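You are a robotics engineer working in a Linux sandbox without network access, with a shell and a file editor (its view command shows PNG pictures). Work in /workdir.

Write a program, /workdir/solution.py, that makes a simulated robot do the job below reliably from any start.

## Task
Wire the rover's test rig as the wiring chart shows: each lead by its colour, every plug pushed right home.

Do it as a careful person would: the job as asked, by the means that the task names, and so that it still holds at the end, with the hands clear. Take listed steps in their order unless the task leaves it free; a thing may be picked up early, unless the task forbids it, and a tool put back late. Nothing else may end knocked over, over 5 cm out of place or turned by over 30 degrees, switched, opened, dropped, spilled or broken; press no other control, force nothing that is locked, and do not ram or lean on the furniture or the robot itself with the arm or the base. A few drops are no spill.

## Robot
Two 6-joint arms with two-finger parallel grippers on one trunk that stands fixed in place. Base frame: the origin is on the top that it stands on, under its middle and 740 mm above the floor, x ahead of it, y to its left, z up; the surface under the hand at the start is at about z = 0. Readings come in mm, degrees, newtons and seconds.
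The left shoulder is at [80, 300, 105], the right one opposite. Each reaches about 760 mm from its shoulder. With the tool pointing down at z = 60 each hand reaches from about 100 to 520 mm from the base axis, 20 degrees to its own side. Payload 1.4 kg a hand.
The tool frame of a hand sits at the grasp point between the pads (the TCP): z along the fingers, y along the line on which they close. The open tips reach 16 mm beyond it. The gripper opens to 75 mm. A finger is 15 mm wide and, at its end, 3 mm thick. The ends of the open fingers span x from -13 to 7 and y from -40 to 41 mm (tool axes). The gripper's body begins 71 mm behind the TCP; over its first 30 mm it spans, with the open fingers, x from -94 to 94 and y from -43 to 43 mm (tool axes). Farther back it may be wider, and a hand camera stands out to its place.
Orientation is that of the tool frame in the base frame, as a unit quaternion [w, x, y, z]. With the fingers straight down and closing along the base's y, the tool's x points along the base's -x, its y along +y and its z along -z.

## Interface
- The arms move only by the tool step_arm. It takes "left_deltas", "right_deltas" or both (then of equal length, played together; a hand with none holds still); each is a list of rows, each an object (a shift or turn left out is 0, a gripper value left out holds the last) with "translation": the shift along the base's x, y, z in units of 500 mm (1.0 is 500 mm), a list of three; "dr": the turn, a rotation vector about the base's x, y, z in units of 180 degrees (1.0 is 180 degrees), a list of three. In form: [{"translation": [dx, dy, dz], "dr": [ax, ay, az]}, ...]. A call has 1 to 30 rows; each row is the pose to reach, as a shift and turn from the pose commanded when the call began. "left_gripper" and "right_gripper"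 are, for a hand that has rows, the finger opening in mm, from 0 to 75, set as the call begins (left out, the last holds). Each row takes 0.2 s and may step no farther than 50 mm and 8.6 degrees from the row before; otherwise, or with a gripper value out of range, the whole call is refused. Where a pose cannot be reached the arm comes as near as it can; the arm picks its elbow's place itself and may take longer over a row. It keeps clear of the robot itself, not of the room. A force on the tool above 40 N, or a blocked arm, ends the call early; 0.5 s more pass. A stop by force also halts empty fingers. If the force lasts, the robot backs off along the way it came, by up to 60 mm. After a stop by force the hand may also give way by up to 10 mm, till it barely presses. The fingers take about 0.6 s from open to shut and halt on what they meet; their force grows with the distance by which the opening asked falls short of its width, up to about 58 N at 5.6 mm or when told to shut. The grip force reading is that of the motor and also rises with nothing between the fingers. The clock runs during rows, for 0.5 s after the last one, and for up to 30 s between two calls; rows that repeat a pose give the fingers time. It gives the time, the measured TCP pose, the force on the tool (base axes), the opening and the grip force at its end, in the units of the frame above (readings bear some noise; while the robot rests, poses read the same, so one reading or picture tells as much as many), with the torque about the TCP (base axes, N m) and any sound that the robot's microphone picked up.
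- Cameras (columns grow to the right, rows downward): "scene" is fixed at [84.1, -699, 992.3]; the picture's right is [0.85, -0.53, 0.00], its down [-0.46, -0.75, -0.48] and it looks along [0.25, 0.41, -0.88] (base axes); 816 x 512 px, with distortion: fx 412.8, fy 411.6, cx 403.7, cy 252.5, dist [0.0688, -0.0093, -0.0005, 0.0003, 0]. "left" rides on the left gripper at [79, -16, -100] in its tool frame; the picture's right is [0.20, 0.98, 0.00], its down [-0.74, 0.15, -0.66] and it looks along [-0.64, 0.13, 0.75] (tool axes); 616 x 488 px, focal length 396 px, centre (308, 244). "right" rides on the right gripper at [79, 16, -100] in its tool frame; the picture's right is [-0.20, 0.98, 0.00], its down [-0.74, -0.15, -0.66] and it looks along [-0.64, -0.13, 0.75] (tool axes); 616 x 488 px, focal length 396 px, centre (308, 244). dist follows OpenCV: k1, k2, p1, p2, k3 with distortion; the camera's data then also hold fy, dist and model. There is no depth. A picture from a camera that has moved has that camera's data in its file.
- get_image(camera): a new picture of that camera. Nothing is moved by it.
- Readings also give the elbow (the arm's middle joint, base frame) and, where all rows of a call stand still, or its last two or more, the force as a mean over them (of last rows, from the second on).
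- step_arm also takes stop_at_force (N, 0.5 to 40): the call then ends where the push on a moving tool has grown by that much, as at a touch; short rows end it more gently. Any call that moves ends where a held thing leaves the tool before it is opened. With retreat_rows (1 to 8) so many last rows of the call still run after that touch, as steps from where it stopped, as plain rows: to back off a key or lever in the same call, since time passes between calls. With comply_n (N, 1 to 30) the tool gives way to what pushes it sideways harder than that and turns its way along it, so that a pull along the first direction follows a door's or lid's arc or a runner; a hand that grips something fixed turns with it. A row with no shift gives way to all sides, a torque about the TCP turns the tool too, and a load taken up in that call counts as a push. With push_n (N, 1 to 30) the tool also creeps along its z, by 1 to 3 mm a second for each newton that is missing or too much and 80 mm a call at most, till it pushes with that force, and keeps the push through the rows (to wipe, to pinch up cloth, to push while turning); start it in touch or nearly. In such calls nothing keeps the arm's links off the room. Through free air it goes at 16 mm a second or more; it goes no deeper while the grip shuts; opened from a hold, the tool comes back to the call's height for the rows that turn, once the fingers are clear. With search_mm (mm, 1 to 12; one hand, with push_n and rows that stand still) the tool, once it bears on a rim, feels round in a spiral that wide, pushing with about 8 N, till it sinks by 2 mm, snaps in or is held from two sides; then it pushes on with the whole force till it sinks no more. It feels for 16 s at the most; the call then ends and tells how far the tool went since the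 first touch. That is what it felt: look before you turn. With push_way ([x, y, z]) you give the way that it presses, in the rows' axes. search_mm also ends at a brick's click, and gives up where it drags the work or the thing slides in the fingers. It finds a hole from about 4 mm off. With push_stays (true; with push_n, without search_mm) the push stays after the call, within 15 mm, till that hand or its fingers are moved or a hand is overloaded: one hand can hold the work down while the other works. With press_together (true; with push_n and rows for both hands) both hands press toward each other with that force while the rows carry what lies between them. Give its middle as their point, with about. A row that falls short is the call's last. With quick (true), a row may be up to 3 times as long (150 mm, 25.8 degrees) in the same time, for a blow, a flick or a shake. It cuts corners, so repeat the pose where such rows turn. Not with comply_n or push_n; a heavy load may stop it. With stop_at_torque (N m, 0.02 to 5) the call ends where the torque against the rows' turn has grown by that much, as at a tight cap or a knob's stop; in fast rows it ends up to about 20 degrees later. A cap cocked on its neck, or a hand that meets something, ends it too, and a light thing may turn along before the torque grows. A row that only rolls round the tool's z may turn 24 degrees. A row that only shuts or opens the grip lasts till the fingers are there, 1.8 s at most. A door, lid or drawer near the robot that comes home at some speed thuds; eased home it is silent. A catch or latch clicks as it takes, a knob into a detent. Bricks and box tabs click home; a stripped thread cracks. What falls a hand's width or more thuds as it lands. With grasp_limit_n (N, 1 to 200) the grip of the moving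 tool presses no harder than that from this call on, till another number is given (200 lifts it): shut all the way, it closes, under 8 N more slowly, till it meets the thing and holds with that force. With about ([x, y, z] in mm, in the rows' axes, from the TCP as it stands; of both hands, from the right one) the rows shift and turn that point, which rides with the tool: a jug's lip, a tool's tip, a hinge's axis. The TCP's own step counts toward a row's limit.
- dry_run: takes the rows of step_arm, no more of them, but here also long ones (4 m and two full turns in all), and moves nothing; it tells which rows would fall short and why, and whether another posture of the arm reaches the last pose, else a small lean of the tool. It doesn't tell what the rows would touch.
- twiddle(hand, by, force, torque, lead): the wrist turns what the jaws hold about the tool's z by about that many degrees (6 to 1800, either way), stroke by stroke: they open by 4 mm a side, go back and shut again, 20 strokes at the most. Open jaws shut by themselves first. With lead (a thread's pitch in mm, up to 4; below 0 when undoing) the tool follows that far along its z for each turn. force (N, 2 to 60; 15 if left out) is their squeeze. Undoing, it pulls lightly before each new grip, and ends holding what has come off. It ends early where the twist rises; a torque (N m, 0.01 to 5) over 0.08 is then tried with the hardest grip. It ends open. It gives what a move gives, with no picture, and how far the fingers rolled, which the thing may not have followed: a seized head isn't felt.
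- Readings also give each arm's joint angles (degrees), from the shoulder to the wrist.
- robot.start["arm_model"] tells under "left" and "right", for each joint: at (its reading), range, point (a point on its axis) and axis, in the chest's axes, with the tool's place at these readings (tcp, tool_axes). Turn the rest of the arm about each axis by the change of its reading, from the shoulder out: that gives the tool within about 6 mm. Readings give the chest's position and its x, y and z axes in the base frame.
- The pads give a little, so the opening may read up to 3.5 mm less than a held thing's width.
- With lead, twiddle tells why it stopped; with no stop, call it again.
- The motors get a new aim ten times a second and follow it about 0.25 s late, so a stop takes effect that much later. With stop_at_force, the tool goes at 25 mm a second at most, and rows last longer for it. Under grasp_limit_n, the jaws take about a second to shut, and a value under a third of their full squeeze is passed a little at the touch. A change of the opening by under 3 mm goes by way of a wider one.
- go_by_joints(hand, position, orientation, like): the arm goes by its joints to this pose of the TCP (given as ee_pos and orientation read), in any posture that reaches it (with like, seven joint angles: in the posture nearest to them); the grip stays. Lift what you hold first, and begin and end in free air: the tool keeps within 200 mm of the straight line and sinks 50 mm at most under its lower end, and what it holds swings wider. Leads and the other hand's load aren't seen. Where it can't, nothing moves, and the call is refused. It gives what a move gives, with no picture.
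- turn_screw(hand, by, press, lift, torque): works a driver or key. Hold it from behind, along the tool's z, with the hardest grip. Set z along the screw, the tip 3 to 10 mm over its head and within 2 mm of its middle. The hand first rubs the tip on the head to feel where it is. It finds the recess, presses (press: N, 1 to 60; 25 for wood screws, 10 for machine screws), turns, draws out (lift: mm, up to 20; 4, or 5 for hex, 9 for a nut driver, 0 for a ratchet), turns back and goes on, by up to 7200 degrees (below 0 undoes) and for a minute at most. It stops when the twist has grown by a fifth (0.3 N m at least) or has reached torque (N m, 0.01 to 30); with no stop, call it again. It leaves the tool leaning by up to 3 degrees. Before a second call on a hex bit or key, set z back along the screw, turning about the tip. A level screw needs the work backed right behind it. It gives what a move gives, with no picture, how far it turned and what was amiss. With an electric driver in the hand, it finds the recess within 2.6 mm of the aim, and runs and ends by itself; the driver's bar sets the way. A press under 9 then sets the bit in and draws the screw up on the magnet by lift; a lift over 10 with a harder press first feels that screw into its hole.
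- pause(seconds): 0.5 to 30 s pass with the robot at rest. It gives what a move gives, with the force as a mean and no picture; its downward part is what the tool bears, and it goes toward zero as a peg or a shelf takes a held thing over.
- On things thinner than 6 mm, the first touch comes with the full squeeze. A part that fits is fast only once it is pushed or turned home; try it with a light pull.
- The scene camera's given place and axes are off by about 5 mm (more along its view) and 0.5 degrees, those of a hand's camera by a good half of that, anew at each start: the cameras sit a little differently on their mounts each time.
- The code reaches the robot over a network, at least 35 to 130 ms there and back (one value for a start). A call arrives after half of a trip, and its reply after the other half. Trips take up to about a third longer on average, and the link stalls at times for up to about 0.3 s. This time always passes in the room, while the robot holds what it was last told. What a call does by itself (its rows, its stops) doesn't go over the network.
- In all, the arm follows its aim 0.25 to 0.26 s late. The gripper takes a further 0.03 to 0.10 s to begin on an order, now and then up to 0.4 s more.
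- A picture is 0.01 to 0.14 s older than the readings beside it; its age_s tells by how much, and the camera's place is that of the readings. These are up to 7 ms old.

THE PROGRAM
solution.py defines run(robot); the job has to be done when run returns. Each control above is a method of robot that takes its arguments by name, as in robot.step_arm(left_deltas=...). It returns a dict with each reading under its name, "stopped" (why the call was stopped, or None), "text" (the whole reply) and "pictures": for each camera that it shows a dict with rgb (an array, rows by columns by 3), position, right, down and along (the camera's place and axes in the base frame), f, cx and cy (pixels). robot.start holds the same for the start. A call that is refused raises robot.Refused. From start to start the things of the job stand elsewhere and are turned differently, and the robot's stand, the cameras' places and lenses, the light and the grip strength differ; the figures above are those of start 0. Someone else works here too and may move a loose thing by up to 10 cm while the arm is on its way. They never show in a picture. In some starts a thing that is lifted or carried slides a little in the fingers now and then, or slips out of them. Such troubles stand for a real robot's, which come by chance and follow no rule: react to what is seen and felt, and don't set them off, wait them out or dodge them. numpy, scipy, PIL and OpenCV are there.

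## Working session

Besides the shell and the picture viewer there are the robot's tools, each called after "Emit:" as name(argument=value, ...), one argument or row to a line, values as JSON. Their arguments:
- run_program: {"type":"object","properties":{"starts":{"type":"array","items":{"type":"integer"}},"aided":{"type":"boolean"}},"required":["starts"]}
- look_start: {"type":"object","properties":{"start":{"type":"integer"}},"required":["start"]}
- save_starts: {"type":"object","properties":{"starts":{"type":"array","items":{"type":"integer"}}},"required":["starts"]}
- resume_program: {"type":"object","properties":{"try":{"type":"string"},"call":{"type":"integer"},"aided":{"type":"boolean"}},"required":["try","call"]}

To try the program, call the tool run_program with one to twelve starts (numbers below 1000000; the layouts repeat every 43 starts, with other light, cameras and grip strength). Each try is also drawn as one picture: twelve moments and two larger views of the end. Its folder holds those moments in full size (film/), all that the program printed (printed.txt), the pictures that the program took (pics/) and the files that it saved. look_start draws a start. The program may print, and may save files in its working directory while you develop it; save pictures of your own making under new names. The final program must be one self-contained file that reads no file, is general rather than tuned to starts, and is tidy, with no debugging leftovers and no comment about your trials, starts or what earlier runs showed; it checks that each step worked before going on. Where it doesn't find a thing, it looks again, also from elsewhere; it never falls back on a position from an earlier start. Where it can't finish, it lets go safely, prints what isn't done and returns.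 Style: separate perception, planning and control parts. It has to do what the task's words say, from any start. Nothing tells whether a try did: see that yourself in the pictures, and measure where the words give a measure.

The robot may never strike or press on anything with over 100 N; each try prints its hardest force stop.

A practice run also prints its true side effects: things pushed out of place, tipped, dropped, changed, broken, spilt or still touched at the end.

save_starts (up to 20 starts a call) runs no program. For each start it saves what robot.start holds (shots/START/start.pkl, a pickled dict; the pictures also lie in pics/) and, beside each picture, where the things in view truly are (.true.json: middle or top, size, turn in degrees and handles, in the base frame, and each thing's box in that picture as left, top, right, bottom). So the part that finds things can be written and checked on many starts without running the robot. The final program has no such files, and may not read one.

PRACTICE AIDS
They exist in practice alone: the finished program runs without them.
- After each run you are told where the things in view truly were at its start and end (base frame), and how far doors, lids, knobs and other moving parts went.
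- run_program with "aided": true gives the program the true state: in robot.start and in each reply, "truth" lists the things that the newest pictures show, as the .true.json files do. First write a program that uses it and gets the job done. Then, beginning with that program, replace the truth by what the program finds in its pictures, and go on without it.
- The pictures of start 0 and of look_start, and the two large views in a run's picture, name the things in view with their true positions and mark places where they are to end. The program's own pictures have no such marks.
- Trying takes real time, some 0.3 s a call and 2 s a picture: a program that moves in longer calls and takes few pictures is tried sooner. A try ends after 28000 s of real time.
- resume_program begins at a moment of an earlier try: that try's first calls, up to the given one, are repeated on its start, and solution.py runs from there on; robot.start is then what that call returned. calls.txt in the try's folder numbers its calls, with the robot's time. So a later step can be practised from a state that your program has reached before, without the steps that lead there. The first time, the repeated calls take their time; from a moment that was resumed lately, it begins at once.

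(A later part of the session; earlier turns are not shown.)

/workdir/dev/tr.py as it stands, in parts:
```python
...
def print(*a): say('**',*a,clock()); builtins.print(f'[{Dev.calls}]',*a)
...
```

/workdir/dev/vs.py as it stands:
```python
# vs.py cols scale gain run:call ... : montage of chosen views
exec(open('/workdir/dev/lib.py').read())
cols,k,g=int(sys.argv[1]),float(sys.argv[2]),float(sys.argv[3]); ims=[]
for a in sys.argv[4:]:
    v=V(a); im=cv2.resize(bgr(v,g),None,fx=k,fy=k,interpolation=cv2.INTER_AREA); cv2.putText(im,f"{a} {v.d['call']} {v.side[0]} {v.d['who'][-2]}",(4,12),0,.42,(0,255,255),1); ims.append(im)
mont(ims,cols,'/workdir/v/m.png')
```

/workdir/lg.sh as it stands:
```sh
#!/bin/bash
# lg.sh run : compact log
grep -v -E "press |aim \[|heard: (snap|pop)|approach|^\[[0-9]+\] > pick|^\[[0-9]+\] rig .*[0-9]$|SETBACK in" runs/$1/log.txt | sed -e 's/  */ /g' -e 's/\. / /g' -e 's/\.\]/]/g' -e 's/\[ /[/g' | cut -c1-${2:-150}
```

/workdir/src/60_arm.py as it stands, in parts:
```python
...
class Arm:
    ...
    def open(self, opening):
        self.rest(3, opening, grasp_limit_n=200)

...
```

View /workdir/runs/043_start13/film.png

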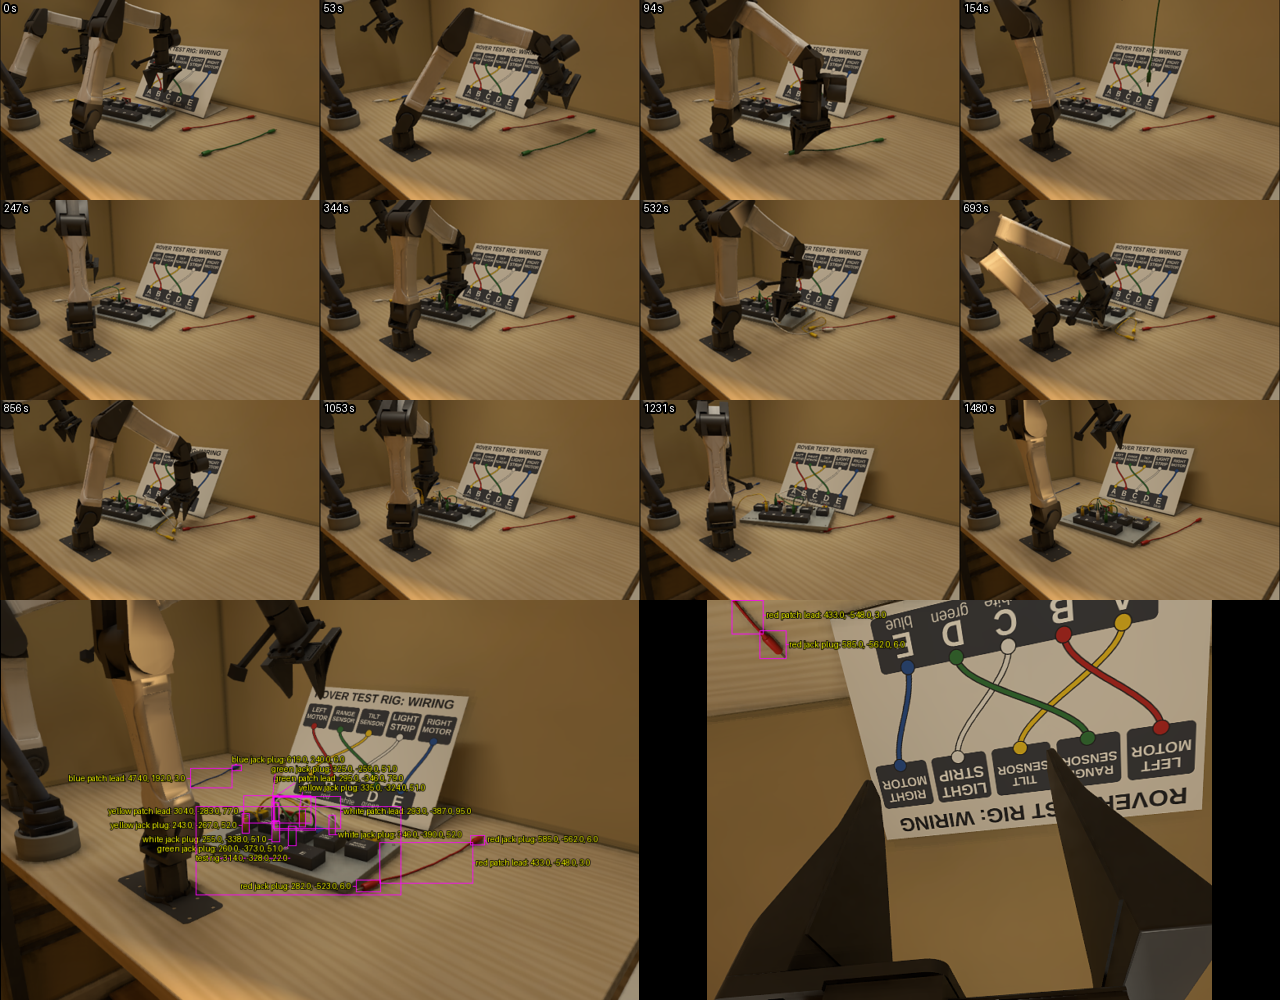

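```bash
cd /workdir; cat > dev/rigmv.py <<'E'
import glob,pickle,sys,numpy as np
for run in sorted(glob.glob('/workdir/runs/%s_start*'%sys.argv[1])):
    last=None; out=[]; lc=0
    for f in sorted(glob.glob(run+'/views/*.pkl')):
        d=pickle.load(open(f,'rb')); T=next((t for t in d['truth'] if t['name']=='test rig'),None)
        if T is None: continue
        p=np.r_[T['centre'][:2],T['yaw']]
        if last is not None and np.abs((p-last)*[1,1,2.5]).max()>=5: out.append(f"{lc}-{d['call']}({d['who'][-2]}) {(p-last).astype(int).tolist()}")
        last=p; lc=d['call']
    print(run[-7:],'; '.join(out))
E
python3 dev/rigmv.py 043; python3 dev/rigmv.py 042
```

```text
start12 
start13 756-758(il) [15, -26, 3]; 758-760(il) [36, -48, 6]; 760-762(il) [-11, -24, 9]; 764-772(find_rig_again) [-14, 2, -5]; 778-789(swivel) [-36, -55, -12]; 789-800(find_rig_again) [-13, 15, -6]
start14 
start15 831-841(swivel) [-57, -72, -18]; 841-851(find_rig_again) [-10, 12, 5]; 859-870(swivel) [-95, -128, -9]; 870-882(find_rig_again) [11, 51, 7]; 886-909(find_rig_again) [-16, -5, 8]
start16 
start17 731-744(swivel) [-65, -52, -19]
start18 956-995(il) [-29, -10, -10]
start19 
start20 548-559(swivel) [-2, -10, 2]
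start21 726-747(find_rig_again) [-11, 2, 3]
start22 
start26 328-347(il) [-10, -3, -4]; 347-349(il) [-31, 12, -9]; 349-351(il) [-27, 31, -8]; 351-353(il) [-22, 24, -9]; 355-368(view_of) [-2, 21, 8]
_start0 
_start1 
start10 
start11 
_start2 
_start3 
_start4 
_start5 
_start6 
_start7 
_start8 
_start9 
```

```bash
cd /workdir; export OMP_NUM_THREADS=1; python3 dev/vs.py 4 0.68 1.2 43/13:736 43/13:756 43/13:758 43/13:760 43/13:762 43/13:764 43/13:772 43/13:789 43/26:328 43/26:347 43/26:349 43/26:351; ./lg.sh 043_start26 150 | sed -n 8,50p;
```

```text
[58] < pick [green[268 -270 3] rig[436 60] y-158 d-0 s0.84 G(right t7 toward)] 1s
[58] > lay_down right green[268 -270 3] rig[436 60] y-158 d-0 s0.84 G(right t7 toward) green[129 -91 6] rig[275 -100] y-160 d-0 s0.00
[63] search [green[129 -91 6] rig[275 -100] y-160 d-0 s0.00 green[417 -140 1] rig[289 192] y-10 d1 s0.00]
[75] < pick [green[124 -93 6] rig[278 -105] y-168 d0 s0.44 G(left t28 away)] 1s
[75] > lay_out left L(RANGE SENSOR end [-256 92])
[78] swivel S([-36 -28 18.5] y-7 a-62 t34)
[101] sits True slant 8.7 s 16.6 x 8.3 y -0.3 sc 0.79
[127] PUSH True green RANGE SENSOR slant 9.3 s 18.8 x 6.6 y 0.1 sc 0.73 t214 w346 c34
[130] gap green 0.0 true g0.5
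[137] search [green[273 387 6] rig[-217 -15] y54 d22 s0.87]
[151] < pick [green[271 388 11] rig[-218 -17] y55 d17 s0.79 G(left t14 away)] 2s
[151] swivel S([-36 -28 18.5] y-7 a-59 t34)
[175] sits True slant 7.1 s 12.8 x 7.5 y -0.4 sc 0.77
[204] PUSH True green D slant 8.2 s 15.3 x 5.4 y -0.0 sc 0.82 t323 w594 c45
[207] gap green -0.25 true g0.5 g0.5
[208] search [white[163 697 8] rig[-510 -163] y160 d-0 s0.97 white[448 596 6] rig[-446 132] y-16 d0 s0.91]
[221] < pick [white[161 690 12] rig[-503 -164] y160 d-1 s0.97 G(left t28 away)] 3s
[221] > lay_out left L(LIGHT STRIP end [256 72])
[225] swivel S([135 -41 0] y-22 a-63 t34)
[245] sits True slant 13.7 s 17.1 x 8.2 y -0.1 sc 0.92
[276] PUSH True white LIGHT STRIP slant 13.8 s 16.9 x 8.4 y -0.2 sc 0.97 t443 w828 c55
[279] gap white 0.0 true w0.5 g0.5 g0.5
[283] search [white[250 -95 2] rig[263 24] y-88 d1 s0.95]
[295] < pick [white[249 -95 9] rig[264 24] y-88 d-0 s0.98 G(left t22 away)] 2s
[295] swivel S([120 -41 0] y-22 a-68 t34)
[301] ! stopped stopped in row 1 (left hand): the held thing left the tool; the commanded pose is now the measured one
[302] ** Trying again: the left arm was stopped: stopped in row 1 (left hand): the held thing left the tool; the commanded pose is now the measured on
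[310] (not registered)
[312] search [white[170 79 3] rig[101 -78] y-83 d-7 s0.95]
[326] < pick [white[171 71 6] rig[109 -76] y-81 d-0 s0.97 G(left t22 away)] 4s
[326] swivel S([120 -41 0] y-22 a-68 t34)
[347] sits True slant 16.8 s 13.4 x 14.6 y -1.2 sc 0.65
[360] ** Trying again: the left arm was stopped: out of reach t597 w1138 c88
[362] > put_down left L(LIGHT STRIP end [219 309])
[368] search [white[318 73 10] rig[76 225] y-72 d24 s0.91]
[378] < pick [white[323 71 5] rig[75 230] y-91 d1 s0.74 G(left t0 away)] 2s
[378] swivel None
[378] ** Trying again: there is no room to swivel the white plug t631 w1194 c93
[380] > put_down left L(LIGHT STRIP end [219 309])
[386] search [white[294 -13 14] rig[159 256] y-108 d28 s0.77]
[397] < pick [white[296 -16 10] rig[160 259] y-114 d21 s0.88 G(left t0 away)] 1s
[397] swivel S([150 -41 0] y-21 a-69 t34)
[399] ** Trying again: a call was refused: it found no way there; nothing moved t668 w1248 c99
```

View /workdir/v/m.png

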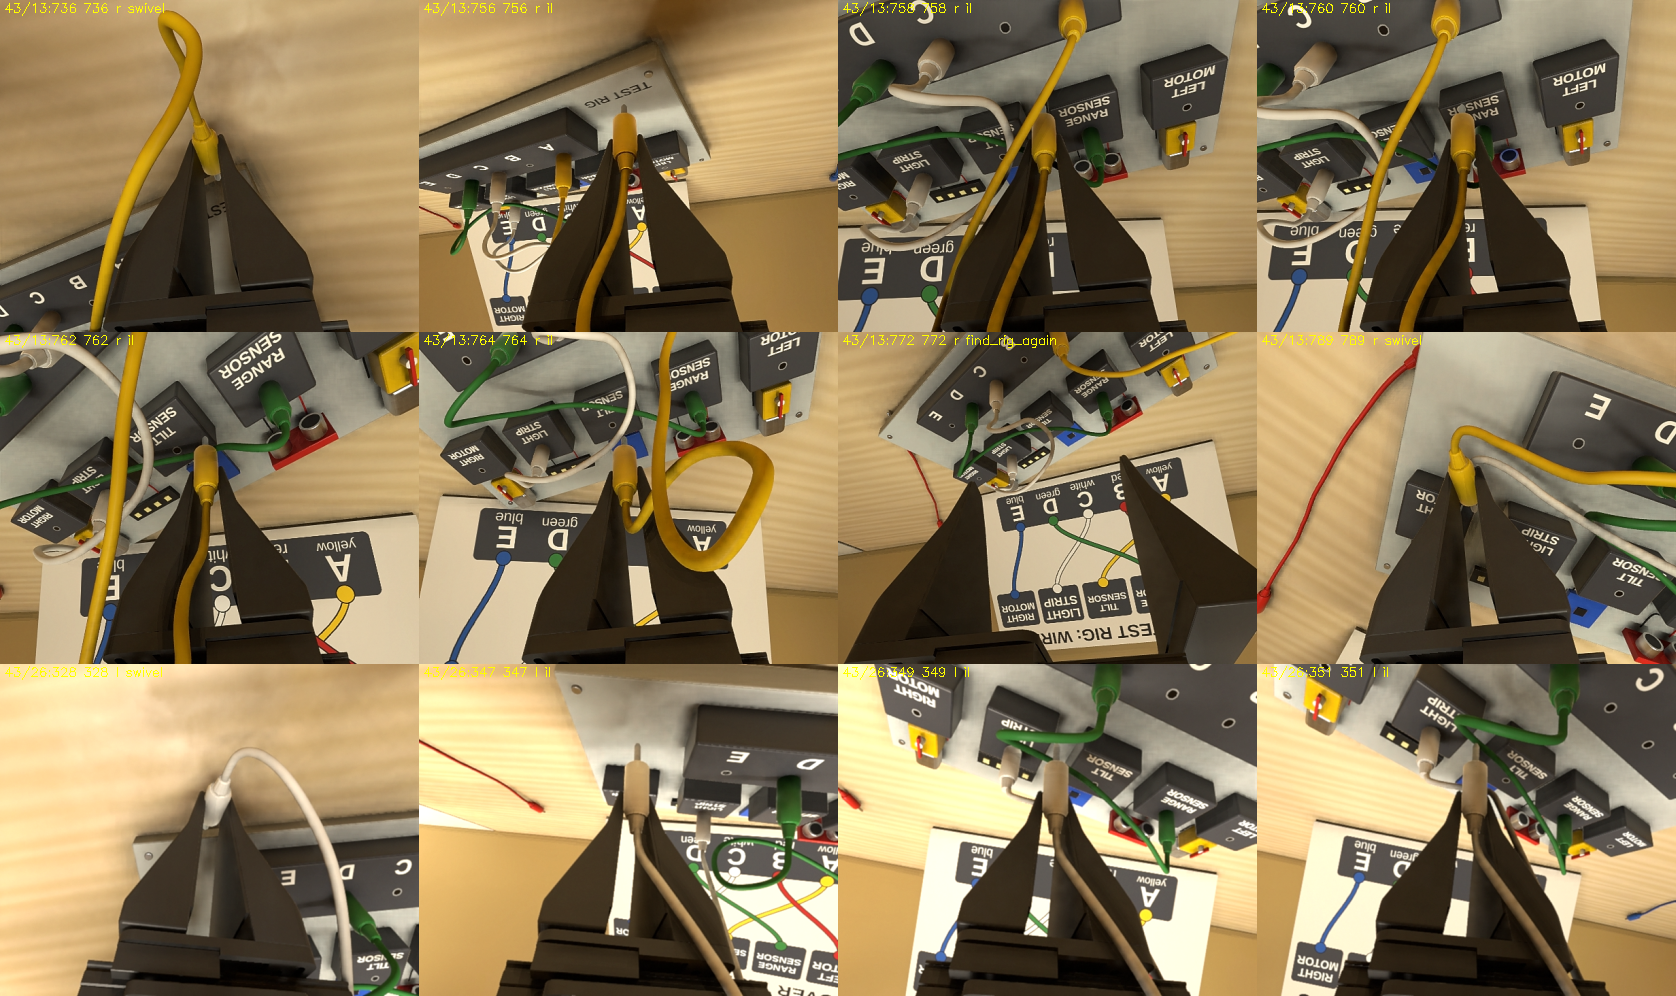

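```bash
cd /workdir; ./lg.sh 043_start15 150 | grep -v -E "sits True|gap |search" | sed -n 12,52p; echo; ./lg.sh 043_start17 150 | grep -v -E "sits True|gap |search" | sed -n 18,70p
```

```text
[216] < pick [white[122 516 9] rig[-363 17] y174 d-0 s0.94 G(left t28 away)] 3s
[216] > lay_out left L(LIGHT STRIP end [252 44])
[220] swivel S([120 -41 0] y21 a-62 t34)
[273] PUSH True white LIGHT STRIP slant 2.9 s 11.1 x 9.2 y -0.4 sc 0.90 t455 w809 c53
[294] < pick [white[330 -76 14] rig[264 -7] y-62 d18 s0.99 G(left t14 away)] 3s
[294] swivel S([72 -28 18.5] y21 a-58 t34)
[352] PUSH True white C slant 6.1 s 11.9 x 7.8 y -0.2 sc 0.87 t578 w1079 c65
[367] < pick [yellow[137 702 11] rig[-531 99] y158 d-1 s0.87 G(left t28 away)] 2s
[367] > lay_out left L(A end [-262 5])
[370] swivel S([-170 10 0] y-68 a-63 t29)
[420] PUSH True yellow A slant 8.8 s 15.1 x 6.9 y -0.1 sc 0.93 t695 w1301 c74
[426] > unplug left yellow 0
[439] ! stopped stopped in row 2 (left hand): the force on the tool passed its limit at 40 N (the readings are from after the stop); the commanded pos
[440] ** Trying again: the left arm was stopped: stopped in row 2 (left hand): the force on the tool passed its limit at 40 N (the readings are from a
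[446] ** Trying again: the yellow plug lies out of reach t736 w1375 c82
[452] ** Trying again: the yellow plug lies out of reach t750 w1394 c86
[458] ** Trying again: the yellow plug lies out of reach t764 w1412 c89
[468] > unplug left yellow 0
[480] < unplug yellow[1 0 10] rig[73 -285] y0 d-78 s1.00 1s
[480] > lay_out left L(A end [-258 38])
[516] PUSH True yellow A slant 13.5 s 14.7 x 1.5 y -0.1 sc 0.59 t856 w1606 c97
[535] < pick [yellow[203 418 5] rig[-242 55] y49 d-2 s0.97 G(left t0 away)] 1s
[535] > lay_down left yellow[203 418 5] rig[-242 55] y49 d-2 s0.97 G(left t0 away) yellow[278 418 6] rig[-215 126] y45 d-0 s0.00
[555] < pick [yellow[276 421 6] rig[-218 125] y40 d2 s0.87 G(left t14 away)] 2s
[555] swivel S([135 -41 0] y21 a-74 t34)
[605] PUSH True yellow TILT SENSOR slant -3.3 s 9.5 x 7.8 y -0.4 sc 0.86 t992 w1884 c108
[624] < pick [red[176 -166 3] rig[292 -183] y-179 d0 s0.97 G(right t7 toward)] 1s
[624] > lay_down right red[176 -166 3] rig[292 -183] y-179 d0 s0.97 G(right t7 toward) red[147 -111 6] rig[230 -190] y-160 d-0 s0.00
[642] < pick [red[145 -111 4] rig[229 -192] y-165 d-1 s0.77 G(left t28 away)] 1s
[642] > lay_out left L(LEFT MOTOR end [-320 54])
[646] swivel S([120 -41 0] y22 a-63 t34)
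[694] PUSH True red LEFT MOTOR slant 2.9 s 13.1 x 7.3 y -0.1 sc 0.86 t1141 w2163 c116
[712] > unplug left red 5
[727] < unplug red[1 0 10] rig[74 -285] y0 d-78 s1.00 2s
[727] > lay_out left L(LEFT MOTOR end [-312 21])
[782] PUSH True red LEFT MOTOR slant 11.6 s 15.6 x 2.4 y -0.0 sc 0.68 t1272 w2444 c129
[798] < pick [red[162 445 5] rig[-282 27] y57 d-0 s0.98 G(left t-9 away)] 2s
[798] > lay_down left red[162 445 5] rig[-282 27] y57 d-0 s0.98 G(left t-9 away) red[145 471 6] rig[-312 22] y130 d-0 s0.00
[817] < pick [red[137 475 6] rig[-318 16] y86 d-1 s0.89 G(left t14 away)] 1s
[817] swivel None
[817] ** Trying again: there is no room to swivel the red plug t1330 w2509 c135

[364] < pick [yellow[400 641 8] rig[-428 204] y-11 d0 s0.94 G(left t28 away)] 2s
[364] > lay_out left L(A end [-261 20])
[367] swivel S([-170 10 0] y-69 a-62 t34)
[441] PUSH True yellow A slant 8.1 s 14.7 x 8.5 y -0.3 sc 0.95 t686 w1284 c70
[447] > unplug left yellow 0
[463] < unplug yellow[1 0 10] rig[168 -259] y0 d-78 s1.00 1s
[463] > lay_out left L(A end [-245 -78])
[509] PUSH True yellow A slant 11.2 s 15.1 x 1.0 y -0.1 sc 0.75 t788 w1493 c77
[528] < pick [yellow[192 417 7] rig[-228 -27] y52 d-0 s0.95 G(left t0 away)] 1s
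[528] > lay_down left yellow[192 417 7] rig[-228 -27] y52 d-0 s0.95 G(left t0 away) yellow[139 430 6] rig[-245 -78] y120 d-0 s0.00
[548] < pick [yellow[137 438 6] rig[-254 -79] y77 d1 s0.99 G(left t-9 away)] 1s
[548] > lay_down left yellow[137 438 6] rig[-254 -79] y77 d1 s0.99 G(left t-9 away) yellow[169 444 6] rig[-256 -46] y110 d-0 s0.00
[569] < pick [yellow[165 445 7] rig[-258 -51] y69 d-0 s0.99 G(left t0 away)] 1s
[569] > lay_down left yellow[165 445 7] rig[-258 -51] y69 d-0 s0.99 G(left t0 away) yellow[139 430 6] rig[-245 -78] y120 d-0 s0.00
[589] < pick [yellow[136 432 7] rig[-248 -80] y81 d-1 s0.98 G(left t-9 away)] 1s
[589] > lay_down left yellow[136 432 7] rig[-248 -80] y81 d-1 s0.98 G(left t-9 away) yellow[201 453 6] rig[-261 -14] y100 d-0 s0.00
[596] > unplug left yellow 0
[609] ! stopped stopped in row 2 (left hand): the force on the tool passed its limit at 43 N (the readings are from after the stop); the commanded pos
[610] ** Trying again: the left arm was stopped: stopped in row 2 (left hand): the force on the tool passed its limit at 43 N (the readings are from a
[629] < pick [yellow[190 450 5] rig[-260 -25] y66 d-1 s0.93 G(left t14 away)] 1s
[629] swivel None
[629] ** Trying again: there is no room to swivel the yellow plug t966 w1736 c94
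[631] > put_down left L(A end [-243 83])
[649] < pick [red[288 -86 7] rig[282 21] y161 d0 s0.96 G(right t7 toward)] 1s
[649] > lay_down right red[288 -86 7] rig[282 21] y161 d0 s0.96 G(right t7 toward) red[169 -90 6] rig[275 -97] y-160 d-0 s0.00
[668] < pick [red[167 -90 6] rig[275 -99] y-164 d-0 s0.80 G(left t28 away)] 1s
[668] > lay_out left L(LEFT MOTOR end [-316 34])
[671] swivel S([-170 10 0] y-57 a-62 t34)
[721] PUSH True red LEFT MOTOR slant 6.6 s 16.0 x 5.5 y 0.0 sc 0.87 t1115 w2001 c103
[742] < pick [red[240 542 11] rig[-347 33] y80 d17 s0.85 G(left t7 away)] 1s
[742] swivel S([120 -41 0] y-10 a-66 t34)
[744] (not registered)
[746] ! stopped stopped in row 2 (left hand): the force on the tool passed its limit at 49 N (the readings are from after the stop); the commanded pos
[747] ** Trying again: the left arm was stopped: stopped in row 2 (left hand): the force on the tool passed its limit at 49 N (the readings are from a
[749] > put_down left L(LEFT MOTOR end [-316 34])
[755] (not registered)
[757] (not registered)
[759] (not registered)
[761] (not registered)
[776] < pick [red[274 453 7] rig[-256 59] y153 d1 s0.95 G(left t7 toward)] 2s
[776] > lay_down left red[274 453 7] rig[-256 59] y153 d1 s0.95 G(left t7 toward) red[244 511 6] rig[-316 34] y110 d-0 s0.00
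[794] < pick [red[267 472 5] rig[-276 53] y150 d0 s0.91 G(left t14 away)] 1s
[794] swivel None
[794] ** Trying again: there is no room to swivel the red plug t1241 w2200 c123
[796] > put_down left L(LEFT MOTOR end [-316 34])
[802] (not registered)
[804] (not registered)
[806] (not registered)
[808] (not registered)
[824] < pick [red[273 464 6] rig[-267 58] y157 d-1 s0.91 G(left t7 away)] 1s
[824] swivel None
[824] ** Trying again: there is no room to swivel the red plug t1297 w2274 c137
[826] > put_down left L(LEFT MOTOR end [-316 34])
```

```bash
cd /workdir; for s in 13 15 16 17 18 20 22 26; do grep -B3 -E "passed its limit|blocked" runs/043_start$s/log.txt | grep -v -E "Trying again|SETBACK" | sed -e 's/  */ /g' -e 's/stopped stopped in//' -e 's/(the readings.*//' | cut -c1-130 | sed "s/^/$s /"; done | head -70
```

```text
13 [774] > pick right yellow[243. -26. 12.] rig[-278. 64.] y110 d20 s0.98 G(right t7 away)
13 [787] < pick [yellow[248. -23. 4.] rig[-279. 71.] y125 d2 s0.96 G(right t14 away)] 1s
13 [787] swivel S([150. -41. 0.] y45 a-74 t34)
13 [791] !  row 2 (right hand): the force on the tool passed its limit at 46 N 
13 --
13 [810] search [yellow[ 250. -153. 7.] rig[-176. 11.] y179 d-0 s0.98]
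13 [810] > unplug right yellow 0
13 [812] gap yellow None true y1.5 w1.5 w0.5 g0.5 g0.5
13 [823] !  row 2 (right hand): the force on the tool passed its limit at 46 N 
15 [426] search [yellow[104. 402. 15.] rig[-263. -42.] y85 d40 s0.77]
15 [426] > unplug left yellow 0
15 [428] gap yellow -0.75 true y0.5 w0.5 w0.5 g0.5
15 [439] !  row 2 (left hand): the force on the tool passed its limit at 40 N 
15 --
15 [839] < pick [red[124. 486. 7.] rig[-333. 7.] y95 d-0 s0.81 G(left t22 away)] 1s
15 [839] swivel S([135. -41. 0.] y21 a-68 t34)
15 [841] (not registered)
15 [842] !  row 11 (left hand): the force on the tool passed its limit at 41 N 
15 --
15 [868] < pick [red[165. 435. 10.] rig[-308. 44.] y157 d21 s0.77 G(left t7 away)] 1s
15 [868] swivel S([135. -41. 0.] y24 a-62 t34)
15 [870] (not registered)
15 [872] !  row 2 (left hand): the force on the tool passed its limit at 48 N 
15 --
15 [898] < unplug red[ 1. 0. 10.] rig[ 39. -90.] y0 d-78 s1.00 1s
15 [898] > lay_out left L(LEFT MOTOR end [-314. 136.])
15 [899] ! heard: pop
15 [899] !  row 4 (left hand): the force on the tool passed its limit at 40 N 
16 [746] press -1.0 11 step 2.3 depth 10.3 w 10.7 F [-0.4, -0.4, 13.9] turn [ 0.3 -0. -0.1]
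16 [747] ! heard: snap
16 [747] press -1.0 15 step 0.8 depth 11.1 w 10.7 F [0.9, -0.5, 21.0] turn [ 0.2 -0.1 -0. ]
16 [748] !  row 3 (right hand): the force on the tool passed its limit at 40 N 
17 [596] search [yellow[199. 454. 8.] rig[-263. -16.] y67 d9 s0.97]
17 [596] > unplug left yellow 0
17 [598] gap yellow None true y0.5 w0.5 w0.5 g0.5
17 [609] !  row 2 (left hand): the force on the tool passed its limit at 43 N 
17 --
17 [742] < pick [red[240. 542. 11.] rig[-347. 33.] y80 d17 s0.85 G(left t7 away)] 1s
17 [742] swivel S([120. -41. 0.] y-10 a-66 t34)
17 [744] (not registered)
17 [746] !  row 2 (left hand): the force on the tool passed its limit at 49 N 
17 --
17 [883] < pick [blue[493. 583. 4.] rig[-364. 288.] y-6 d2 s0.57 G(left t28 away)] 1s
17 [883] > lay_out left L(RIGHT MOTOR end [315. 32.])
17 [886] swivel S([ 72. -28. 18.5] y5 a-60 t34)
17 [891] !  row 3 (left hand): the force on the tool passed its limit at 43 N 
18 [995] (not registered)
18 [995] sits False slant 48.4 s 14.8 x 15.6 y -0.2 sc 0.40
18 [995] swivel S([170. 10. 0.] y77 a-45 t34)
18 [1000] !  row 2 (right hand): the force on the tool passed its limit at 44 N 
20 [544] > pick right yellow[296. 86. 8.] rig[-271. -14.] y64 d11 s0.91 G(right t14 away)
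20 [557] < pick [yellow[295. 88. 6.] rig[-274. -15.] y62 d1 s0.93 G(right t14 away)] 2s
20 [557] swivel S([170. 10. 0.] y93 a-75 t29)
20 [562] !  row 2 (right hand): the force on the tool passed its limit at 47 N 
22 [984] search [blue[ 305. -421. 6.] rig[256. -1.] y-55 d9 s0.92]
22 [984] > unplug right blue 4
22 [986] gap blue None true y0.5 y3.5 r0.5 w0.5 w0.5 g0.5 g0.5 b0.5
22 [997] !  row 2 (right hand): the force on the tool passed its limit at 42 N 
22 --
22 [1860] press -1.0 3 step 0.2 depth 11.0 w 11.1 F [-0.9, -0.1, 7.6] turn [ 0.2 -0.2 -0.1]
22 [1861] press -1.0 7 step 0.2 depth 11.2 w 11.1 F [1.3, -0.2, 12.0] turn [-0.1 -0.2 -0.1]
22 [1862] press -1.0 11 step 0.2 depth 11.4 w 11.1 F [0.8, 0.9, 16.6] turn [ 0.1 0. -0.1]
22 [1863] !  row 3 (right hand): the force on the tool passed its limit at 40 N 
26 [407] search [white[281. 58. 6.] rig[110. 204.] y4 d10 s0.92]
26 [407] > unplug left white 8
26 [409] gap white 1.25 true w2.5 g0.5 g0.5
26 [417] !  row 2 (left hand): the force on the tool passed its limit at 40 N 
26 --
26 [1080] swivel S([-135. -41. 0.] y-28 a-69 t34)
26 [1103] sits True slant 2.7 s 16.9 x 5.9 y -0.0 sc 0.89
```

```bash
cd /workdir; for s in 12 14 16 18 19 20 21 22; do echo == $s; grep -E "AUDIT|push_again|unplug [yrgbw]" runs/043_start$s/log.txt | sed -e 's/  */ /g' | cut -c1-230; done
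```

```text
== 12
[583] > unplug right yellow 7
[594] < unplug yellow[ 1. 0. 10.] rig[-162. -294.] y0 d-78 s1.00 1s
[1035] > unplug right blue 9
[1046] < unplug blue[ 1. 0. 10.] rig[-162. -293.] y0 d-78 s1.00 2s
[1284] AUDIT {6: 1.5, 3: 4.0, 8: -0.25, 2: 0.25, 0: 0.25, 7: 2.75, 5: 0.125, 1: 0.0, 9: 0.0, 4: 0.25} true y3.5 y0.5 r0.5 r0.5 w1.5 w0.5 g0.5 g0.5 b0.5 b0.5 t2042 w4250 c184
[1284] > push_again right green 6
[1301] < push_again True 2s
[1301] > push_again right green 3
[1324] < push_again True 2s
[1324] > push_again right yellow 7
[1343] < push_again True 3s
== 14
[891] AUDIT {6: 6.0, 3: -0.5, 8: 0.25, 2: 0.5, 0: 0.0, 7: -1.0, 5: -0.5, 1: -0.25, 9: -1.0, 4: -0.5} true y0.5 y0.5 r0.5 r0.5 w0.5 w1.5 g0.5 g0.5 b0.5 b0.5 t1379 w2691 c127
[891] > push_again right green 6
[915] < push_again True 2s
== 16
[1131] AUDIT {6: 1.25, 3: 0.0, 8: 3.25, 2: -0.25, 0: 0.0, 7: 2.875, 5: 0.25, 1: 0.0, 9: -0.375, 4: 0.125} true y3.5 y0.5 r0.5 r0.5 w0.5 w0.5 g2.5 g0.5 b0.5 b0.5 t1711 w3331 c157
[1131] > push_again right green 6
[1150] < push_again True 2s
[1150] > push_again right white 8
[1169] < push_again True 2s
[1169] > push_again right yellow 7
[1227] < push_again True 5s
== 18
[1302] AUDIT {6: 0.0, 3: 1.25, 8: -0.25, 0: 0.375, 7: 0.25, 5: 0.25, 1: 0.5, 9: 0.125, 4: 0.25, 2: -0.25} true y0.5 y0.5 r0.5 r0.5 w0.5 w0.5 g0.5 g0.5 b1.5 b0.5 t2038 w4278 c206
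[1302] > push_again right green 3
[1327] < push_again True 2s
== 19
[882] AUDIT {6: -0.25, 3: 3.0, 8: 0.75, 2: 2.5, 0: 0.375, 7: 0.25, 5: 0.25, 1: 0.0, 9: 0.125, 4: 0.0} true y0.5 y0.5 r0.5 r0.5 w0.5 w3.5 g0.5 g0.5 b0.5 b0.5 t1343 w2627 c131
[882] > push_again right green 3
[916] < push_again True 3s
[916] > push_again right white 2
[956] < push_again True 3s
== 20
[633] > unplug right yellow 0
[653] < unplug yellow[ 1. 0. 10.] rig[-219. -305.] y0 d-78 s1.00 1s
[1277] > unplug right yellow 0
[1289] < unplug yellow[ 1. 0. 10.] rig[-222. -302.] y0 d-78 s1.00 1s
[1452] AUDIT {6: 7.0, 3: -0.25, 8: 0.5, 2: 0.0, 5: 0.0, 1: 0.0, 9: 0.0, 4: 0.0, 0: -0.125, 7: 0.125} true y0.5 y0.5 r0.5 r0.5 w0.5 w0.5 g0.5 g0.5 b0.5 b0.5 t2268 w4469 c198
[1452] > push_again right green 6
[1471] < push_again True 6s
== 21
[1032] AUDIT {6: 0.125, 3: 0.0, 8: -1.5, 2: -0.25, 0: 0.125, 7: 0.75, 5: 0.75, 1: 0.0, 9: -0.125, 4: -0.125} true y0.5 y0.5 r1.5 r0.5 w0.5 w0.5 g0.5 g0.5 b0.5 b0.5 t1702 w3067 c159
== 22
[984] > unplug right blue 4
[1173] AUDIT {6: -0.25, 3: -0.25, 8: 0.5, 2: -0.25, 0: 0.0, 7: 2.5, 5: 0.0, 1: 0.0, 4: 1.25, 9: 0.0} true y0.5 y3.5 r0.5 r0.5 w0.5 w0.5 g0.5 g0.5 b0.5 b1.5 t1757 w3327 c183
[1173] > push_again right yellow 7
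[1223] < push_again False 6s
[1223] > unplug right yellow 7
[1233] < unplug yellow[ 1. 0. 10.] rig[-155. -319.] y0 d-78 s1.00 1s
[1297] > unplug right yellow 7
[1306] < unplug yellow[ 1. 0. 10.] rig[-154. -320.] y0 d-78 s1.00 1s
[1380] > push_again right blue 4
[1396] < push_again True 2s
[1406] AUDIT {6: -0.25, 3: 0.0, 8: 0.25, 2: -0.25, 0: 0.25, 5: 0.0, 1: 0.0, 9: 0.0, 7: 3.25, 4: 0.125} true y0.5 y4.5 r0.5 r0.5 w0.5 w0.5 g0.5 g0.5 b0.5 b0.5 t2058 w3952 c215
[1406] > push_again right yellow 7
[1453] < push_again False 6s
[1453] > unplug right yellow 7
[1462] < unplug yellow[ 1. 0. 10.] rig[-155. -319.] y0 d-78 s1.00 1s
[1522] > unplug right yellow 7
[1532] < unplug yellow[ 1. 0. 10.] rig[-154. -320.] y0 d-78 s1.00 1s
[1608] AUDIT {6: -0.25, 3: 0.0, 8: 0.5, 2: -0.25, 0: 0.0, 5: 0.0, 1: 0.0, 9: -0.125, 4: 0.0, 7: 3.0} true y0.5 y4.5 r0.5 r0.5 w0.5 w0.5 g0.5 g0.5 b0.5 b0.5 t2313 w4407 c241
[1608] > push_again right yellow 7
[1654] < push_again False 6s
[1654] > unplug right yellow 7
[1665] < unplug yellow[ 1. 0. 10.] rig[-154. -320.] y0 d-78 s1.00 1s
[1730] > unplug right yellow 7
[1742] < unplug yellow[ 1. 0. 10.] rig[-154. -320.] y0 d-78 s1.00 2s
[1817] AUDIT {6: -0.25, 3: 0.0, 8: 0.5, 2: -0.25, 0: 0.0, 5: 0.0, 1: 0.0, 9: -0.25, 4: 0.0, 7: 3.0} true y0.5 y3.5 r0.5 r0.5 w0.5 w0.5 g0.5 g0.5 b0.5 b0.5 t2578 w4876 c269
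[1817] > push_again right yellow 7
[1869] < push_again False 6s
[1869] > unplug right yellow 7
[1879] < unplug yellow[ 1. 0. 10.] rig[-155. -319.] y0 d-78 s1.00 1s
[1959] > unplug right yellow 7
[1969] < unplug yellow[ 1. 0. 10.] rig[-155. -320.] y0 d-78 s1.00 2s
```

```bash
cd /workdir && wc -l src/* && cat src/00* src/10* src/20* 2>/dev/null
```

```text
   130 src/10_geometry.py
    74 src/20_kinematics.py
   105 src/30_view.py
   186 src/32_rig.py
   156 src/34_plugs.py
   108 src/35_held.py
    57 src/36_chart.py
   133 src/50_room.py
   296 src/52_planner.py
   188 src/60_arm.py
   199 src/70_scout.py
   209 src/72_hands.py
   203 src/74_insert.py
   240 src/80_job.py
  2284 total
"""Wire the rover's test rig as its chart shows.

The arm nearest the rig picks a plug up where it lies, swivels it in a light grip against
the rig's edge until it points along the fingers, aims it with the hand camera and pushes it
home. The other arm only brings leads within reach. The soft arms are calibrated on the
rig's sockets and labels as the work goes on.

Lengths are in mm, angles in degrees, forces in N.
"""
from contextlib import suppress
from dataclasses import dataclass
from itertools import product

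import cv2
import numpy as np
from scipy.optimize import least_squares
from scipy.spatial.transform import Rotation

# ======================================================================================
# Geometry
# ======================================================================================

UP = np.array([0., 0., 1.])
ORIGIN = np.zeros(3)
FINGERS_DOWN = np.diag([-1., 1., -1.])


def vec(*values):
    return np.array(values, float)


def norm(v):
    return float(np.linalg.norm(v))


def unit(v):
    return np.asarray(v, float) / max(norm(v), 1e-9)


def units(vectors):
    return vectors / np.linalg.norm(vectors, axis=-1, keepdims=True)


def sin(angle):
    return np.sin(np.radians(angle))


def cos(angle):
    return np.cos(np.radians(angle))


def angle_of(y, x):
    return np.degrees(np.arctan2(y, x))


def wrap(angle):
    return (angle + 180) % 360 - 180


def heading(v):
    return float(angle_of(v[1], v[0]))


def level(yaw):
    """The level unit vector with this heading."""
    return vec(cos(yaw), sin(yaw), 0)


def rot_x(angle):
    c, s = cos(angle), sin(angle)
    return np.array([[1, 0, 0], [0, c, -s], [0, s, c]])


def rot_y(angle):
    c, s = cos(angle), sin(angle)
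    return np.array([[c, 0, s], [0, 1, 0], [-s, 0, c]])


def rot_z(angle):
    c, s = cos(angle), sin(angle)
    return np.array([[c, -s, 0], [s, c, 0], [0, 0, 1]])


def rot(turn):
    """The matrix of a rotation vector."""
    return cv2.Rodrigues(np.radians(np.asarray(turn, float)))[0]


def turn_of(matrix):
    """The rotation vector of a matrix."""
    return Rotation.from_matrix(matrix).as_rotvec(degrees=True)


def hand_axes(yaw, tilt):
    """Tool axes with the camera facing along yaw and the fingers tilted ahead from straight down."""
    return rot_z(yaw) @ rot_y(-tilt) @ FINGERS_DOWN


@dataclass
class Pose:
    """A frame: its origin and its axes as columns."""
    p: np.ndarray
    R: np.ndarray

    @classmethod
    def placing(cls, point, place, axes):
        """The pose with these axes that has its own `point` at `place`."""
        return cls(np.asarray(place, float) - axes @ point, axes)

    def __matmul__(self, other):
        return Pose(self.at(other.p), self.R @ other.R)

    def at(self, points):
        return np.asarray(points, float) @ self.R.T + self.p

    def local(self, points):
        return (np.asarray(points, float) - self.p) @ self.R

    def inverse(self):
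        return Pose(self.local(ORIGIN), self.R.T)

    def shifted(self, shift):
        return Pose(self.p + shift, self.R)

    def towards(self, other, share, about=ORIGIN):
        """A pose on the way to another, on which the point `about` goes straight."""
        axes = rot(turn_of(other.R @ self.R.T) * share) @ self.R
        return Pose.placing(about, self.at(about) * (1 - share) + other.at(about) * share, axes)


# ======================================================================================
# The robot's build
# ======================================================================================

SIDES = ("left", "right")
MIRROR = {"left": -1, "right": 1}
FOOT = {"left": vec(60, 300, 0), "right": vec(60, -300, 0)}
SHOULDER = vec(20, 0, 105)
UPPER_ARM = vec(0, 0, 264)
FOREARM = vec(245, 0, 60)
WRIST_DROP = 74
WRIST_TO_TCP = vec(44, 0, 166.3)
JOINT_MIN = vec(-148, -88, 2, -88, 2, -118)
JOINT_MAX = vec(173, 118, 175, 88, 178, 118)
STIFFNESS = vec(80, 80, 80, 10, 10, 10)          # N m per radian
FINGER_APEX = vec(5, 1.2, 15.3)                  # as the camera sees it; y from the pad's face
FINGER_HULL = np.array([[6, 0, 16], [6, 3, 16], [-8, 0, 16], [-8, 3, 16], [6, 8, -16], [6, 23, -50],
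                        [6, 0, -72], [6, 24, -72], [-60, 0, -40], [-60, 18, -40]], float)


def skeleton(side, q):
    """Shoulder, elbow, forearm's end and wrist, and the tool's pose, at these joint angles."""
    m = MIRROR[side]
    turret = rot_z(m * q[0])
    shoulder = FOOT[side] + turret @ SHOULDER
    elbow = shoulder + turret @ rot_y(q[1]) @ UPPER_ARM
    knuckle = elbow + turret @ rot_y(q[1] + q[2] - 90) @ FOREARM
    hang = turret @ rot_y(q[1] + q[2] + q[3] - 180)
    wrist = knuckle - WRIST_DROP * hang[:, 2]
    axes = hang @ rot_x(m * (90 - q[4])) @ rot_z(-m * q[5]) @ FINGERS_DOWN
    return np.array([shoulder, elbow, knuckle, wrist]), Pose(wrist + axes @ WRIST_TO_TCP, axes)


def forward(side, q):
    return skeleton(side, q)[1]


def inverse(side, pose):
    """The elbow-up joint angles for a tool pose, whatever their limits; None if it is too far."""
    m = MIRROR[side]
    wrist = pose.at(-WRIST_TO_TCP) - FOOT[side]
    azimuth = heading(wrist)
    axes = rot_z(-azimuth) @ pose.R
    lean = np.degrees(np.arcsin(np.clip(axes[1, 2], -1, 1)))
    pitch = angle_of(-axes[0, 2], -axes[2, 2])
    roll = heading((rot_x(-lean) @ rot_y(-pitch) @ axes @ FINGERS_DOWN)[:, 0])
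    out = norm(wrist[:2]) + WRIST_DROP * sin(pitch) - SHOULDER[0]
    up = wrist[2] + WRIST_DROP * cos(pitch) - SHOULDER[2]
    span, upper, fore = np.hypot(out, up), norm(UPPER_ARM), norm(FOREARM)
    if not 20 < span < upper + fore:
        return None
    line = angle_of(out, up)
    shoulder = line - np.degrees(np.arccos((upper ** 2 + span ** 2 - fore ** 2) / (2 * upper * span)))
    slope = line + np.degrees(np.arccos((fore ** 2 + span ** 2 - upper ** 2) / (2 * fore * span)))
    elbow = slope - angle_of(FOREARM[0], FOREARM[2]) + 90 - shoulder
    return vec(m * azimuth, shoulder, elbow, pitch - shoulder - elbow + 180, 90 - m * lean, -m * roll)


def jacobian(side, q, point):
    """How a point of the tool moves with each joint, in mm per degree."""
    here = forward(side, q).at(point)
    return np.array([(forward(side, q + step).at(point) - here) / 0.01 for step in np.eye(6) * 0.01]).T


def tool_reading(reply, side):
    w, x, y, z = reply[side + "_orientation"]
    return Pose(vec(*reply[side + "_ee_pos"]), Rotation.from_quat([x, y, z, w]).as_matrix())


def camera_reading(picture):
    axes = np.array([picture["right"], picture["down"], picture["along"]], float).T
    return Pose(vec(*picture["position"]), Rotation.from_matrix(axes).as_matrix())
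```

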